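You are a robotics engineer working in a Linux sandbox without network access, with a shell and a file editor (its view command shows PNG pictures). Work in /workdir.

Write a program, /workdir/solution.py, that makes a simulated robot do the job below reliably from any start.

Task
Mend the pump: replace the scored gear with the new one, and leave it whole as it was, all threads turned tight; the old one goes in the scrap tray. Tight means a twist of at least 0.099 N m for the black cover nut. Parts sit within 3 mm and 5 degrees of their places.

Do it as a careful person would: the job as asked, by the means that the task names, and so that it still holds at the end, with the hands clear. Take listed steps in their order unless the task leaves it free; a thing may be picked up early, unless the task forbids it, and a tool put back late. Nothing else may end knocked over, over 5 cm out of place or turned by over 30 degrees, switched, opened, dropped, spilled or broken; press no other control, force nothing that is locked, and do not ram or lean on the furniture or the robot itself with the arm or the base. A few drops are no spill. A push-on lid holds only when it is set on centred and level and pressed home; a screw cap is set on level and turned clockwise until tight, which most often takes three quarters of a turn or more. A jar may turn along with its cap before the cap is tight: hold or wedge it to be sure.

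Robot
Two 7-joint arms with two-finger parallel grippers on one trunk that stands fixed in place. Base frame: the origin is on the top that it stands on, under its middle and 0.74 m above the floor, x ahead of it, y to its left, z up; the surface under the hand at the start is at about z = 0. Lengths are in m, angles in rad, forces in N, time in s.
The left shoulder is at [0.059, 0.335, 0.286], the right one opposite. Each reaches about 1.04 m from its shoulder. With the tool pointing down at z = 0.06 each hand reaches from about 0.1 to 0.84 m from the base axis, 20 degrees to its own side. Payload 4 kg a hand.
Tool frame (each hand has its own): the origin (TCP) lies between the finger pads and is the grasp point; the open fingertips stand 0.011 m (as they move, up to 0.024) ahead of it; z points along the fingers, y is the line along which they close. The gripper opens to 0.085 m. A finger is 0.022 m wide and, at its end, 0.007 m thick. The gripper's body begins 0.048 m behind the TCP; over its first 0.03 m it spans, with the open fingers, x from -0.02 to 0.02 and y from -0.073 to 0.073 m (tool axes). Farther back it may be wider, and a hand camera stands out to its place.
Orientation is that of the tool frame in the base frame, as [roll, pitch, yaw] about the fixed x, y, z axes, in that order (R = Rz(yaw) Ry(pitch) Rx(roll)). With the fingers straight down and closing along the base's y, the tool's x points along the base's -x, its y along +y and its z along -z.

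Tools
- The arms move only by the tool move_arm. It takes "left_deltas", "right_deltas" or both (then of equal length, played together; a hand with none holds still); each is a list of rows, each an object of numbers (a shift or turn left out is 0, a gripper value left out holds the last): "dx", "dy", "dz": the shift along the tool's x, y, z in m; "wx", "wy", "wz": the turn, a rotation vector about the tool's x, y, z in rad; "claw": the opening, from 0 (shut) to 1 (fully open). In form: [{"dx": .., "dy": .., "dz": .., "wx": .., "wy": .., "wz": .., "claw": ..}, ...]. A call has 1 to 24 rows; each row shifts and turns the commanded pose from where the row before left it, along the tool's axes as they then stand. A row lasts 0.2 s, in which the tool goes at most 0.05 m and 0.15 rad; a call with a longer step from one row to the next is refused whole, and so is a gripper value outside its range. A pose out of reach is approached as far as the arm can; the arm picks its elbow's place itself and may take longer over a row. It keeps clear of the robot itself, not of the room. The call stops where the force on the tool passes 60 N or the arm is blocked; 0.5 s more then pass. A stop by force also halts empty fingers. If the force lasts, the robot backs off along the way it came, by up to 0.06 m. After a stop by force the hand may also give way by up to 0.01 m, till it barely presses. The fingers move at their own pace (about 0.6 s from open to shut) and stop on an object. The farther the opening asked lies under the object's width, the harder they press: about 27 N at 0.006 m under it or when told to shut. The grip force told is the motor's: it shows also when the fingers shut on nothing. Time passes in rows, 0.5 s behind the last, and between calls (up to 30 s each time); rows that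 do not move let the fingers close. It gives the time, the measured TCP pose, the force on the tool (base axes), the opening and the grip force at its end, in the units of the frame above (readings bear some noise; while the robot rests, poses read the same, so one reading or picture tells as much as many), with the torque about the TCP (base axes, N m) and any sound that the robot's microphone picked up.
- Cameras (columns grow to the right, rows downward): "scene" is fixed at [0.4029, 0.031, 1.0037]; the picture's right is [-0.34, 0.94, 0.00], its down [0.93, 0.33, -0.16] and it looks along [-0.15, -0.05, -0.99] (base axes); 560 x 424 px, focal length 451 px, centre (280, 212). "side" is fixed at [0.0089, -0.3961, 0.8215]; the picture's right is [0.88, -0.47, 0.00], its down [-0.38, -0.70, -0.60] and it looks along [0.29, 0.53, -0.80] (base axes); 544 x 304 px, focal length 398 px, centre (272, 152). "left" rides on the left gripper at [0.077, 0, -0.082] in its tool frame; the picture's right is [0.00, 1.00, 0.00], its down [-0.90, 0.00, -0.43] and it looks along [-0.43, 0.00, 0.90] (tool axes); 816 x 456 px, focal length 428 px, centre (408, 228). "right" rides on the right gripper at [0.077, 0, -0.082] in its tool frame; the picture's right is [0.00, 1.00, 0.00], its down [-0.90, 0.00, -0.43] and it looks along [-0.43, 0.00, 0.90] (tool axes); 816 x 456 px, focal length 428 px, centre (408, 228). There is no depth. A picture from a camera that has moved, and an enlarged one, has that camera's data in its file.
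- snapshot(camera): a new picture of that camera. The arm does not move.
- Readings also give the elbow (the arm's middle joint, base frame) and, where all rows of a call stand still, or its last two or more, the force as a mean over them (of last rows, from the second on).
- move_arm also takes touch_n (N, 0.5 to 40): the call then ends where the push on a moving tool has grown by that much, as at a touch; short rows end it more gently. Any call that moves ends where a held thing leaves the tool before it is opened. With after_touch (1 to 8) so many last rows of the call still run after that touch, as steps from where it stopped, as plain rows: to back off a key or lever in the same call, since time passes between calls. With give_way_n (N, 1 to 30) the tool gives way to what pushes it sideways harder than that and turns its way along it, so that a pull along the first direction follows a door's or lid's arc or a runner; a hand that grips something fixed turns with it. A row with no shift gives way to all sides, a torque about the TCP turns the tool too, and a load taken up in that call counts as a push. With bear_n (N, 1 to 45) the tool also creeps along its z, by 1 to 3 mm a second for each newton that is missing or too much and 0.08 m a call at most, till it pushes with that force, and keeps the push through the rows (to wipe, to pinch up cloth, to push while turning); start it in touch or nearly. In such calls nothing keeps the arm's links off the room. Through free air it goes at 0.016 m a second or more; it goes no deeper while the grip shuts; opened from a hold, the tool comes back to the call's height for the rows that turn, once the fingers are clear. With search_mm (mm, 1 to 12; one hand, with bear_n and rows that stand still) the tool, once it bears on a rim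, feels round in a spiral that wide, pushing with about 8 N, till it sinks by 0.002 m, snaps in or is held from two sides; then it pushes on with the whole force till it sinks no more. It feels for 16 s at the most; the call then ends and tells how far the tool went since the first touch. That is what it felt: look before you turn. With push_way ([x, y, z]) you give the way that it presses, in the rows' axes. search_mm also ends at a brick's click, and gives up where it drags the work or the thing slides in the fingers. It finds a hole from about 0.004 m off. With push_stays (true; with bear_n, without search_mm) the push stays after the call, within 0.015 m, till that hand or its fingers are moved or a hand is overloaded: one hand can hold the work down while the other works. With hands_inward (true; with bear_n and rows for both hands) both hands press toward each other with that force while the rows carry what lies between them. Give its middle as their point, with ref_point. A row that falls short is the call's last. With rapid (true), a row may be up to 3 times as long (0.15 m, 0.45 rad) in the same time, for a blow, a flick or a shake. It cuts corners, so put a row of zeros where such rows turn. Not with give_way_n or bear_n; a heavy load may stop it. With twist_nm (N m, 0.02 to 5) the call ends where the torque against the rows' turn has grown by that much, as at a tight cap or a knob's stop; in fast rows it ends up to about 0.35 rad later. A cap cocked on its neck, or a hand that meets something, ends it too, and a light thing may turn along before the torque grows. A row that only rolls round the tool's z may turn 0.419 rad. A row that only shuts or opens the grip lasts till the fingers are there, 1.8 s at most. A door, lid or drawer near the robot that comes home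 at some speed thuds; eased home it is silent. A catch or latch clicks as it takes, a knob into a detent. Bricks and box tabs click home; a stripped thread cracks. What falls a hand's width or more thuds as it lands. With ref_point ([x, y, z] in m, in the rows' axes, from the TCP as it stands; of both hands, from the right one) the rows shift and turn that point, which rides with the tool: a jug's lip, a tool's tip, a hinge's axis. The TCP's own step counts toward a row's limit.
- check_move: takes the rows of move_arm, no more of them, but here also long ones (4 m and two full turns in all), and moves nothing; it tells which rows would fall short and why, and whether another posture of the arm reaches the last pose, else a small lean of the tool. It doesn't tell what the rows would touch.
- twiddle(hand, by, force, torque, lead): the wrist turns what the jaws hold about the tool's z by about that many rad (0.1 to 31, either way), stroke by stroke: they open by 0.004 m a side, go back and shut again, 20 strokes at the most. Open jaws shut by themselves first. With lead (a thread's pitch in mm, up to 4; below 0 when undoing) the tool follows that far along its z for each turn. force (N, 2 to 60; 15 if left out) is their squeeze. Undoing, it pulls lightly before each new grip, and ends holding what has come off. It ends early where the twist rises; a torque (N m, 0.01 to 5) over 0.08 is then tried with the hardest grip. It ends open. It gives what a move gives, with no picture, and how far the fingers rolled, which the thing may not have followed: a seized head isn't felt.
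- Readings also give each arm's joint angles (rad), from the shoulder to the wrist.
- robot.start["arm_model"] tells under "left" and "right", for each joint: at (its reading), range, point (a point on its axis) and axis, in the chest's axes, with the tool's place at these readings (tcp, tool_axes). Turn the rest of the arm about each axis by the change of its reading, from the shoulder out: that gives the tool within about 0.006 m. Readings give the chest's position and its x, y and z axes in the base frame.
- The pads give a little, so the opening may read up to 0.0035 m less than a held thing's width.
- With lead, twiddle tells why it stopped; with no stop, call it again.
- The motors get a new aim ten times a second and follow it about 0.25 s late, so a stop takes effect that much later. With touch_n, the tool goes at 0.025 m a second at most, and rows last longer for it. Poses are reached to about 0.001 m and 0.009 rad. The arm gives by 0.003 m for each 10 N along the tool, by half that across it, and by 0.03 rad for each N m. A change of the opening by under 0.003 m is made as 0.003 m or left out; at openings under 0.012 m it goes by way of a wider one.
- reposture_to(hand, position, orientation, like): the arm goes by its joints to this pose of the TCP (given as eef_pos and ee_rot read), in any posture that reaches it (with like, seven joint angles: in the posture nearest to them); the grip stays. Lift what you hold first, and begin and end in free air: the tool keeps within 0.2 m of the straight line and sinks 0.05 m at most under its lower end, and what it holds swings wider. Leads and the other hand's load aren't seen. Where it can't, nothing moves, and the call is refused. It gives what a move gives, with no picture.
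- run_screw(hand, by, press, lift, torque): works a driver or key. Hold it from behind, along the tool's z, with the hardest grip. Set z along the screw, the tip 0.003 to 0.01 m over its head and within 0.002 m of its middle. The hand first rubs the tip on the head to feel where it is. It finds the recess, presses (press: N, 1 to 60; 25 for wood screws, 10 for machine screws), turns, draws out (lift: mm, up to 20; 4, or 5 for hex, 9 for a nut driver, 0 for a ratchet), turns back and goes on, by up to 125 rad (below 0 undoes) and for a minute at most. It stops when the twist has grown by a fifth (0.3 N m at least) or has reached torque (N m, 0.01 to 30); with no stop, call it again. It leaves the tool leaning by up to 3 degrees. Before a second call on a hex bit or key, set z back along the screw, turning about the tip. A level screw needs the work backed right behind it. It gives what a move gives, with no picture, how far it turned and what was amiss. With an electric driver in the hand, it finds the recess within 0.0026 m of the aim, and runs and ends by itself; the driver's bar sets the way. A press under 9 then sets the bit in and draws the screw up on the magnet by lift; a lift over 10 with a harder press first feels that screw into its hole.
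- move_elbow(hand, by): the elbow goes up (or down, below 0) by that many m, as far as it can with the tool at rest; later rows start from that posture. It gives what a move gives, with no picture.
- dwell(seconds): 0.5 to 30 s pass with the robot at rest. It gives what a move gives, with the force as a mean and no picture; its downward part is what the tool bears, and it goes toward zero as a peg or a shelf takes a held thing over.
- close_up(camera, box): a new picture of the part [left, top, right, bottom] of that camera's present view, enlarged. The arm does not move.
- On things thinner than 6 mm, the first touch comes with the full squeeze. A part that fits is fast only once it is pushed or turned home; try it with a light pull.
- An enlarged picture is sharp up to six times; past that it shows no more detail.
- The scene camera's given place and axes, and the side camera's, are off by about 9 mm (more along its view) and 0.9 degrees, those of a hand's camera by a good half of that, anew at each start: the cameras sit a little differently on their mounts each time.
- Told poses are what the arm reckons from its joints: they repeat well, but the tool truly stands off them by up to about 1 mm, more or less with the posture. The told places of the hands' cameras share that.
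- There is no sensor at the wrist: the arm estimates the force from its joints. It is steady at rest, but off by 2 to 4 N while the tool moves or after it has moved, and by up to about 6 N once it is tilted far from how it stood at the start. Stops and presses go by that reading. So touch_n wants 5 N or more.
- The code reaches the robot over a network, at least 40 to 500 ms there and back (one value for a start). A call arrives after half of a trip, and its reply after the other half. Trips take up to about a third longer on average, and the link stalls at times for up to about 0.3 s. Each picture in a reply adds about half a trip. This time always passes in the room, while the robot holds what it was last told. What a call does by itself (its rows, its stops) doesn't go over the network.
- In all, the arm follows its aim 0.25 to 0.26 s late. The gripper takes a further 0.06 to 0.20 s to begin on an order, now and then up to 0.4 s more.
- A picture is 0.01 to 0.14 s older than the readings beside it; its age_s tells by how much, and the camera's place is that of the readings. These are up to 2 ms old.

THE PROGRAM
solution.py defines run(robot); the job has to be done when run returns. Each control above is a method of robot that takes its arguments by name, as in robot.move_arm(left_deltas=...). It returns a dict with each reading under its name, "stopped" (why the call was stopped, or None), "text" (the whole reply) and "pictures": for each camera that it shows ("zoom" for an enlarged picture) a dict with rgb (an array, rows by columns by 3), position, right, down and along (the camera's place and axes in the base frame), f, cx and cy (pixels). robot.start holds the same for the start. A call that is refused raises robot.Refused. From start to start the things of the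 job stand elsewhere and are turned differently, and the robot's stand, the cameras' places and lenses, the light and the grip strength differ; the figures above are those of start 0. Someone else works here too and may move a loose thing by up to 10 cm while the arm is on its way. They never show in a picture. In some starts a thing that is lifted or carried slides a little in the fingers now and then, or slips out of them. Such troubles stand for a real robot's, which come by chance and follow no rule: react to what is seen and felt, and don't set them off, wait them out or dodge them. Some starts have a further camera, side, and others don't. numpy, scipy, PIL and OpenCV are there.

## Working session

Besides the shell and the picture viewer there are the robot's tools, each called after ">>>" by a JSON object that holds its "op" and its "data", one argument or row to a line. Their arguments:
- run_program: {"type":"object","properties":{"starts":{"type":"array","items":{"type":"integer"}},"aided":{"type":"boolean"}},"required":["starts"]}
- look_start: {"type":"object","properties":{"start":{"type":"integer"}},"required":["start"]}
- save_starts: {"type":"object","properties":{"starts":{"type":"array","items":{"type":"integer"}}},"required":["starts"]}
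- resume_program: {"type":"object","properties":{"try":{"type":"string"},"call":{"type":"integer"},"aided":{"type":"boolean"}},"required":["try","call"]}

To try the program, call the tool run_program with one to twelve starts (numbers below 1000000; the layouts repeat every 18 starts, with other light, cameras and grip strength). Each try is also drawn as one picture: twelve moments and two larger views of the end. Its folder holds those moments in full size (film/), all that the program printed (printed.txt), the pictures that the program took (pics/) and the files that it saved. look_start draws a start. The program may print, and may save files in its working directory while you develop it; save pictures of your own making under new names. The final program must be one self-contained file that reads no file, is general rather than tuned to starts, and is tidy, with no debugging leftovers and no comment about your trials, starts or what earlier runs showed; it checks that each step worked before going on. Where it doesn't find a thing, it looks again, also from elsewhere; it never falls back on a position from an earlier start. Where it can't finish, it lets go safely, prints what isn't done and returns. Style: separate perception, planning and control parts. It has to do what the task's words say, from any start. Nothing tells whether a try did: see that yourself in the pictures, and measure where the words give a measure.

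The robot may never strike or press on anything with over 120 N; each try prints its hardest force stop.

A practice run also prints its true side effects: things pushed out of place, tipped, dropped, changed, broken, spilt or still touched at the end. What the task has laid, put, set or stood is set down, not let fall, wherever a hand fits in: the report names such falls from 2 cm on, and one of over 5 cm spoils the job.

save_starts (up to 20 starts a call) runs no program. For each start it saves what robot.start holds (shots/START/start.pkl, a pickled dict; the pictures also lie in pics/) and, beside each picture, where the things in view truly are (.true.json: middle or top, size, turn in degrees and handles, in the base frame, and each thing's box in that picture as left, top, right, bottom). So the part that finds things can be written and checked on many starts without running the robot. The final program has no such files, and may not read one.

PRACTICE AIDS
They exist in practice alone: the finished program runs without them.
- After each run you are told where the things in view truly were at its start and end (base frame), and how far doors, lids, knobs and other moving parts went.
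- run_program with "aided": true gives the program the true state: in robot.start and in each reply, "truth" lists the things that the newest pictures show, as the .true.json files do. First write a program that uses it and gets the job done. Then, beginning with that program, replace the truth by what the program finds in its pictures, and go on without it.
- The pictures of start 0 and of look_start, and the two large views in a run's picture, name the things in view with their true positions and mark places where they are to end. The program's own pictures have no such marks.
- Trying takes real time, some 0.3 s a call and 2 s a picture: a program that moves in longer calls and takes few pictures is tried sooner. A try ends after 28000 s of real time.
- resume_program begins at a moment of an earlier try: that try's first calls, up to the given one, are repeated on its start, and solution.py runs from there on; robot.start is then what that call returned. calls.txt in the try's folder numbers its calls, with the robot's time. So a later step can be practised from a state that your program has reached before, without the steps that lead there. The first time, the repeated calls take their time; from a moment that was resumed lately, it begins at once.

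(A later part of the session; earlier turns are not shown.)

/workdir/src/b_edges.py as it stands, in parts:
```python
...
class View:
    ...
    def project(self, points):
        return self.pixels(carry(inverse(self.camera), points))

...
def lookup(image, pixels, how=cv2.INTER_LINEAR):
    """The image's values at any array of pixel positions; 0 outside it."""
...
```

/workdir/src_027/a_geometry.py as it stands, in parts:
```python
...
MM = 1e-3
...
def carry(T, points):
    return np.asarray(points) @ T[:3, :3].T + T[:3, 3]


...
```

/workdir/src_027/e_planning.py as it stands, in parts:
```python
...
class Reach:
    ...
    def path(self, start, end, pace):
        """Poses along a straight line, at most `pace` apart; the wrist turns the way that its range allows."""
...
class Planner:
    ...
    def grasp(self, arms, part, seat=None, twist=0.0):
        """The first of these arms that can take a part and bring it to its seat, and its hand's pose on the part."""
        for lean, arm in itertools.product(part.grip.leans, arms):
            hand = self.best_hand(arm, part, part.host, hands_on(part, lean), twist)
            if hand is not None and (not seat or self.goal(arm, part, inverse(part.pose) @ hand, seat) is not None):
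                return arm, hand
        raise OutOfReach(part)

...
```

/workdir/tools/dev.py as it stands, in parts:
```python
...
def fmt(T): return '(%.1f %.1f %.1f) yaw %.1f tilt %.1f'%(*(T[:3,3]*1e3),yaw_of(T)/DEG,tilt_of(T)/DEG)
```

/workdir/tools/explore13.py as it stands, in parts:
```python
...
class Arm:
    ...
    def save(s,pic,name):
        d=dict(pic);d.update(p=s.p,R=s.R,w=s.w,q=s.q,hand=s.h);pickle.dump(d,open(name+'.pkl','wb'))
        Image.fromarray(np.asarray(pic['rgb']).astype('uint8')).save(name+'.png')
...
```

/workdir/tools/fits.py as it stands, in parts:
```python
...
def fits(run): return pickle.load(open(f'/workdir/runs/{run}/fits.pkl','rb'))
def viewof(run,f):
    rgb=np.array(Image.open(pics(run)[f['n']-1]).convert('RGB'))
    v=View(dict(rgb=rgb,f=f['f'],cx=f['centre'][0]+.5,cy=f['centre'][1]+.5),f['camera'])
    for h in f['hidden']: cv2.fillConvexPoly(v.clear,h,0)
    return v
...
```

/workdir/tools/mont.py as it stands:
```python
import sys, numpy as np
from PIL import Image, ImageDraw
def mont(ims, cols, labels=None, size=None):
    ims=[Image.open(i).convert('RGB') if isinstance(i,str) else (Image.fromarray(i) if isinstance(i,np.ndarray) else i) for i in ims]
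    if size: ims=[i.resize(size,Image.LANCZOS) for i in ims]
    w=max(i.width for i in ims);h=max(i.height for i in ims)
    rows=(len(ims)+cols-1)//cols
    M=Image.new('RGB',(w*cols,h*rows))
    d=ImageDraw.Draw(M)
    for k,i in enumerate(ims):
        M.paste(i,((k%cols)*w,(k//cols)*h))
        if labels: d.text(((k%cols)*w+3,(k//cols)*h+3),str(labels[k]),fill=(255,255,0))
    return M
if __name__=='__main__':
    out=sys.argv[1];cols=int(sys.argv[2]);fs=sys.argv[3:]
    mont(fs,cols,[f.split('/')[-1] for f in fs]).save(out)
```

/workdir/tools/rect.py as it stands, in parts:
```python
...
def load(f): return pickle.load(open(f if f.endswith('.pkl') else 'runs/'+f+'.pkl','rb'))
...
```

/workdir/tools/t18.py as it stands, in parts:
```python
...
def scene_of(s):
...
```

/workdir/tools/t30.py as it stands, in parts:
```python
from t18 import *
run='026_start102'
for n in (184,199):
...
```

View /workdir/runs/027_start113/film.png

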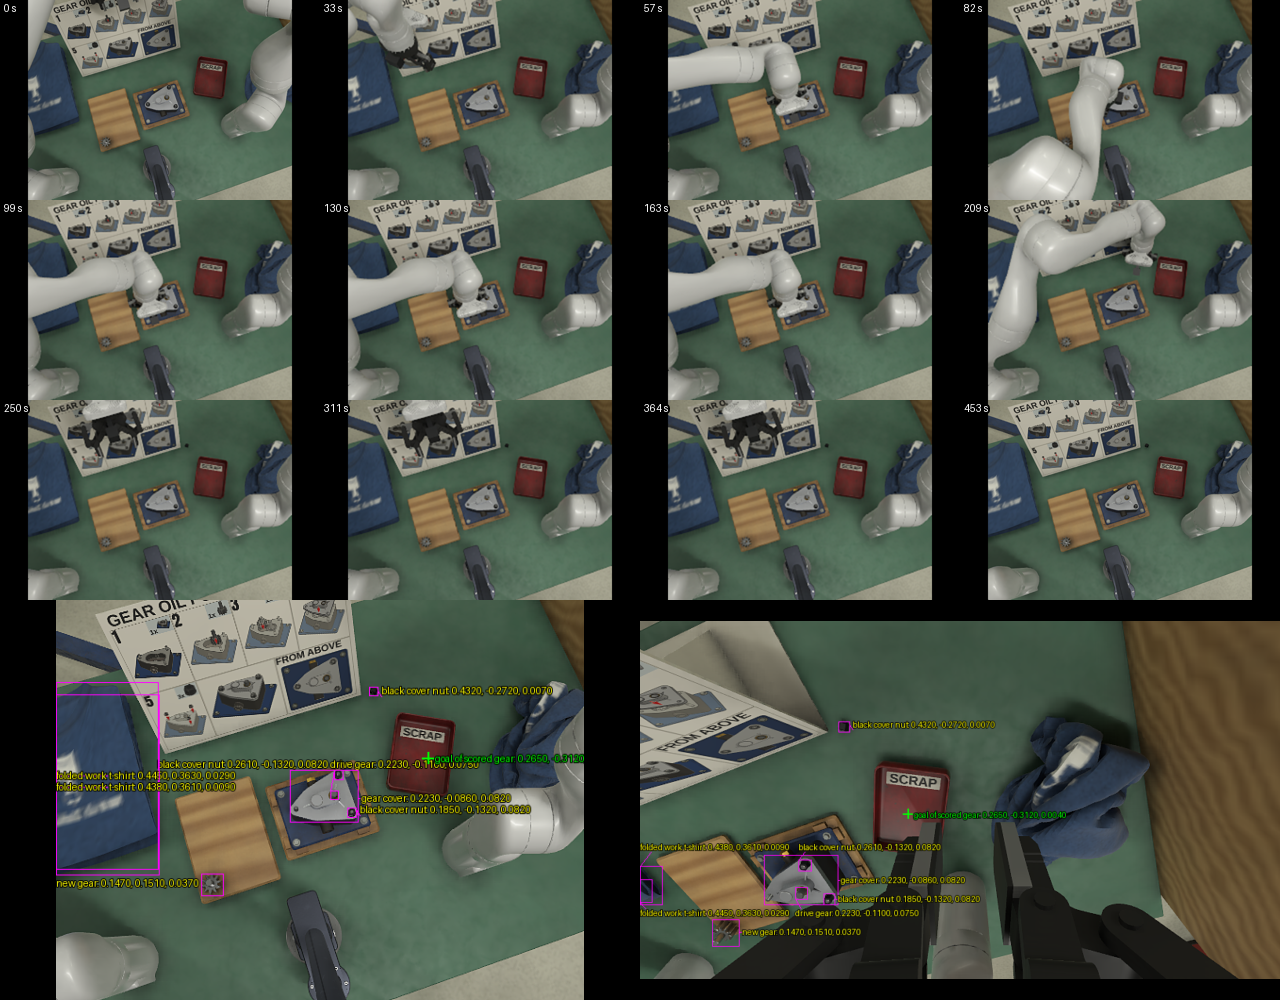

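```bash
cd /workdir && python - <<'E'
import glob,os,sys
sys.path.insert(0,'tools')
from mont import mont
P=sorted(glob.glob('runs/027_start117/pics/*.png'))
print(' '.join(os.path.basename(p)[:-4].replace('_zoom','z').replace('_left','l').replace('_right','r') for p in P[36:]))
P=sorted(glob.glob('runs/027_start113/pics/*.png'))
print(' '.join(os.path.basename(p)[:-4].replace('_zoom','z').replace('_left','l').replace('_right','r') for p in P[30:60]))
E
```

```text
115z 118z 121l 127l 132l 137l 141l 146l 151l 156l 160l 165l 175l 176z 177z 178z 180l 181z 182z 185l 188z 190z 195z 197z 203l 204z 205z 207l 210z 212z 218z 220z 225z 227z 233l 234z 235z 237l 240z 242z 247z 249z 255z 257z 262l 263z 264z 266l 270z 272z 277z 279z 284z 286z
093l 098l 108l 109z 110z 111z 113z 114z 115z 118l 119z 120z 122l 125z 128z 132l 133z 134z 135z 137z 138z 139z 141l 142z 145l 148l 149z 150z 151z 152z
```

```bash
cd /workdir && python - <<'E'
import sys
sys.path.insert(0,'tools')
from mont import mont
L=['117/pics/182_zoom','117/pics/188_zoom','117/pics/190_zoom','117/pics/197_zoom','113/pics/120_zoom','113/pics/128_zoom']
mont([f'runs/027_start{l}.png' for l in L],3,L,(490,274)).save('view/o.png')
E
```

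```text
(no output)
```

View /workdir/view/o.png

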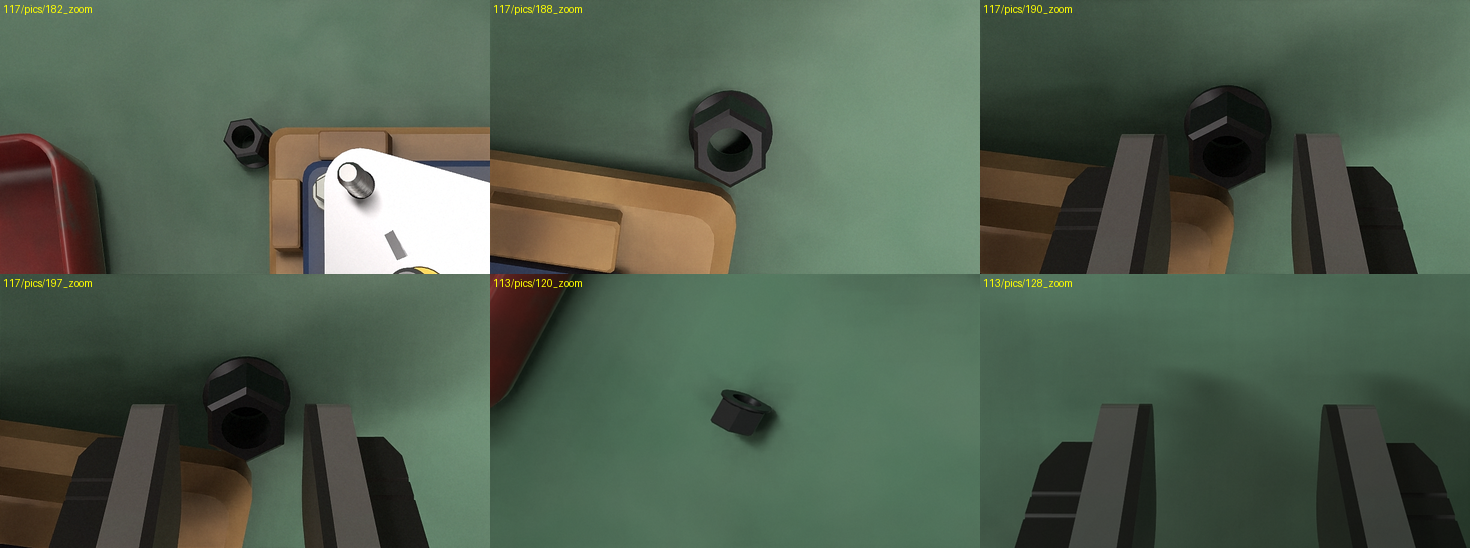

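```bash
cd /workdir
cat tools/x_drop.py; sed -n 100,140p tools/devtail.py; python - <<'E'
import json,glob
for k in range(18):
    o={}
    for f in glob.glob(f'/workdir/shots/{k}/pics/*.true.json'):
        d=json.load(open(f))
        for t in (d if isinstance(d,list) else d.get('things',d)):
            if 'board' in t['name'] and 'size' in t: o[t['name']]=t
    g,p=o.get('gear board'),o.get('oil pump board')
    if g and p: print(k,g['size'],g['yaw'],[round(a-b,3) for a,b in zip(g['centre'],p['centre'])][:2],p['size'],p['yaw'])
E
```

```text
import dataclasses
def drop_test(job, part, height, lean):
    done = []
    def step():
        h = job.hands
        if not done:
            done.append(1)
            seat = job.planner.parking_seat(part)
            h.take(part, seat); goal = h.hover(seat); a = h.arm
            T = shifted(goal, height * Z) @ inverse(part.place)
            a.go(T @ pose(turn=lean * Y)); log('DROP', part.name)
            a.run([0.05, a.aim, a.aim]); a.rise(); a.set_jaws(0.0)
        h.deliver(part, job.planner.parking_seat(part))
    return 'drop ' + part.name, step
def topple_test(job, part):
    done = []
    def step():
        h = job.hands
        if not done:
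            done.append(1); grips = part.grips
            part.grips = (dataclasses.replace(grips[0], leans=(33 * DEG,)), grips[1])
            try: h.pick_up(part, None)
            finally: part.grips = grips
            part.fallen = True; a = h.arm; seat = job.planner.parking_seat(part)
            P = next(T for p in seat.places for T in turns_of(p, 20 * DEG) if job.planner.can_roll(a, part, T) and abs(a.reach.twist(T)) < 2)
            H = P @ part.grip.leaning(-40 * DEG); H = shifted(H, max(0, 3 * MM - part.shape.lowest(H @ part.place)) * Z)
            part.fallen = False
            a.travel(H); a.go(H, pace=0.015); log('DROP', part.name)
            a.run([0.05, a.aim, a.aim]); a.rise(); a.set_jaws(0.0)
        h.deliver(part, job.planner.parking_seat(part))
    return 'topple ' + part.name, step
_steps0 = _steps
def _steps(self):
    s = _steps0(self); sc = self.scene; n = sc.nuts[0]
    return s[:1] + [topple_test(self, sc.new_gear), s[1], topple_test(self, n), drop_test(self, n, 0.1, 0.5)]
        s = pickle.loads(base64.b64decode(RESUME)); real = robot.start
        r = robot
        if 'left_eef_pos' not in real: real = robot.real.dwell(seconds=0.5); s['call'] += 1
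        r.start = dict(real, arm_model=s['arm_model'], pictures={n: dict(rgb=np.zeros((456, 816, 3)), f=d['f'], cx=408., cy=228., right=X, down=Y, along=Z, position=Z) for n, d in s['arms'].items()})
        r.start.setdefault('chest position', s['chest']); _init(self, r); set_state(self, s); self.first = s['step']
        if 'setback' in s: self.pending = eval(s['setback'][0])(([t for t in things(self) if t.name == s['setback'][1]] + ['resumed'])[0])
        self.model = s['arm_model'], s['chest']
    else:
        _init(self, robot); self.first = 0; self.model = robot.start['arm_model'], robot.start['chest position']
    JOB.append(self)
Job.__init__ = init
_steps = Job.steps
def steps(self):
    def wrapped(k, name, f):
        def g():
            log('STEP', k, name); NOW[0] = k
            if self.pending: p, self.pending = self.pending, None; raise p
            s = get_state(self); s.update(step=k, arm_model=self.model[0], chest=self.model[1])
            if not os.path.exists('state%d.pkl' % k): pickle.dump(s, open('state%d.pkl' % k, 'wb'))
            f()
        return g
    return [(name, wrapped(k, name, f)) for k, (name, f) in enumerate(_steps(self)) if self.first <= k < (UNTIL or 99) and (not ONLY or k in ONLY)]
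Job.steps = steps
import os
_attempt = Job.attempt
def attempt(self, step):
    try: return _attempt(self, step)
    except Exception: log('Error', traceback.format_exc()); raise
Job.attempt = attempt
_run = run
def run(robot):
    try: _run(Proxy(robot))
    except Exception: print(traceback.format_exc()[-500:]); log(traceback.format_exc())
    finally: pickle.dump(FITS, open('fits.pkl', 'wb'))
0 [0.155, 0.215, 0.014] -90.0 [0.002, 0.193] [0.19, 0.154, 0.021] -90.0
1 [0.155, 0.215, 0.014] -90.0 [0.002, 0.193] [0.19, 0.154, 0.021] -90.0
2 [0.155, 0.215, 0.014] -90.0 [0.002, 0.193] [0.19, 0.154, 0.021] -90.0
3 [0.155, 0.215, 0.014] -90.0 [0.002, 0.193] [0.19, 0.154, 0.021] -90.0
4 [0.155, 0.215, 0.014] -90.0 [0.002, 0.193] [0.19, 0.154, 0.021] -90.0
5 [0.155, 0.215, 0.014] -90.0 [0.003, 0.193] [0.19, 0.154, 0.021] -90.0
6 [0.155, 0.215, 0.014] -90.0 [0.002, 0.193] [0.19, 0.154, 0.021] -90.0
8 [0.155, 0.215, 0.014] -90.0 [0.002, 0.193] [0.19, 0.154, 0.021] -90.0
9 [0.155, 0.215, 0.014] -87.0 [-0.004, 0.191] [0.19, 0.154, 0.021] -90.0
10 [0.155, 0.215, 0.014] -85.0 [-0.005, 0.19] [0.19, 0.154, 0.021] -90.0
12 [0.155, 0.215, 0.014] -90.0 [0.002, 0.193] [0.19, 0.154, 0.021] -90.0
13 [0.155, 0.215, 0.014] -90.0 [0.002, 0.193] [0.19, 0.154, 0.021] -90.0
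14 [0.155, 0.215, 0.014] -90.0 [0.002, 0.193] [0.19, 0.154, 0.021] -90.0
15 [0.155, 0.215, 0.014] -90.0 [0.003, 0.193] [0.19, 0.154, 0.021] -90.0
17 [0.155, 0.215, 0.014] -90.0 [0.002, 0.193] [0.19, 0.154, 0.021] -90.0
```

```bash
cd /workdir/tools && cat > t32.py <<'E'
from t18 import *
run='026_start102'
s=pickle.load(open(f'/workdir/runs/{run}/stateS184.pkl','rb')); sc=scene_of(s)
F=fits(run); f=[f for f in F if f['n']==53][0]; v=viewof(run,f); T=f['T']
out=[]
for z in (14,21):
    x,y=np.meshgrid(np.arange(-90,90,.25),np.arange(-105,105,.25)); P=carry(T,np.dstack([x,y,np.full_like(x,z)])*MM)
    im=np.clip(lookup(v.rgb,v.project(P))*1.3,0,255).astype('u1').copy()
    for g in range(-80,90,10): cv2.line(im,((g+90)*4,0),((g+90)*4,12),(255,255,0)); cv2.putText(im,str(g),((g+90)*4-10,26),0,.35,(255,255,0))
    for g in range(-100,105,10): cv2.line(im,(0,(g+105)*4),(12,(g+105)*4),(255,255,0)); cv2.putText(im,str(g),(14,(g+105)*4+4),0,.35,(255,255,0))
    out.append(im)
print(v.camera[:3,3],fmt(T))
Image.fromarray(np.hstack(out)).save('/workdir/view/o.png')
E
python t32.py
```

```text
Traceback (most recent call last):
  File "/workdir/tools/t32.py", line 4, in <module>
    F=fits(run); f=[f for f in F if f['n']==53][0]; v=viewof(run,f); T=f['T']
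      ^^^^
NameError: name 'fits' is not defined. Did you mean: 'tints'?
```

View /workdir/view/o.png

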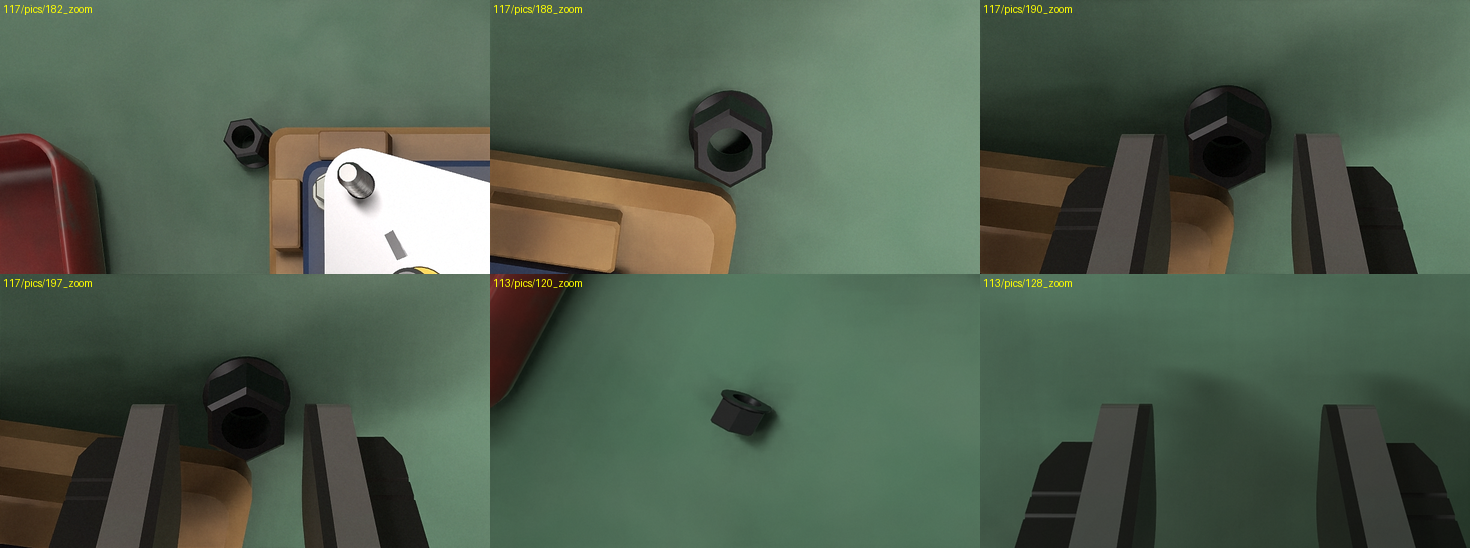

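```bash
cd /workdir/tools && cat fits.py | head -30 && sed -i '1s/.*/from t18 import *\nfrom fits import fits, viewof/' t32.py && python t32.py
```

```text
from dev import *
from mont import mont
from PIL import Image
def pics(run): return [f for f in sorted(glob.glob(f'/workdir/runs/{run}/pics/*.png')) if not os.path.basename(f).startswith('000')]
def fits(run): return pickle.load(open(f'/workdir/runs/{run}/fits.pkl','rb'))
def viewof(run,f):
    rgb=np.array(Image.open(pics(run)[f['n']-1]).convert('RGB'))
    v=View(dict(rgb=rgb,f=f['f'],cx=f['centre'][0]+.5,cy=f['centre'][1]+.5),f['camera'])
    for h in f['hidden']: cv2.fillConvexPoly(v.clear,h,0)
    return v
def show(items,out='view/o.png',cols=2,size=None,crop=None,scale=1):
    ims=[]
    for run,n in items:
        F=[f for f in fits(run) if f['n']==n];v=viewof(run,F[0])
        ims.append(overlay(v,[(eval(f['key']),f['T']) for f in F],crop=crop,scale=scale))
    mont(ims,cols,[f'{r} {n}' for r,n in items],size).save('/workdir/'+out)
[0.293 0.001 0.464] (293.0 49.9 1.0) yaw -0.1 tilt 0.3
```

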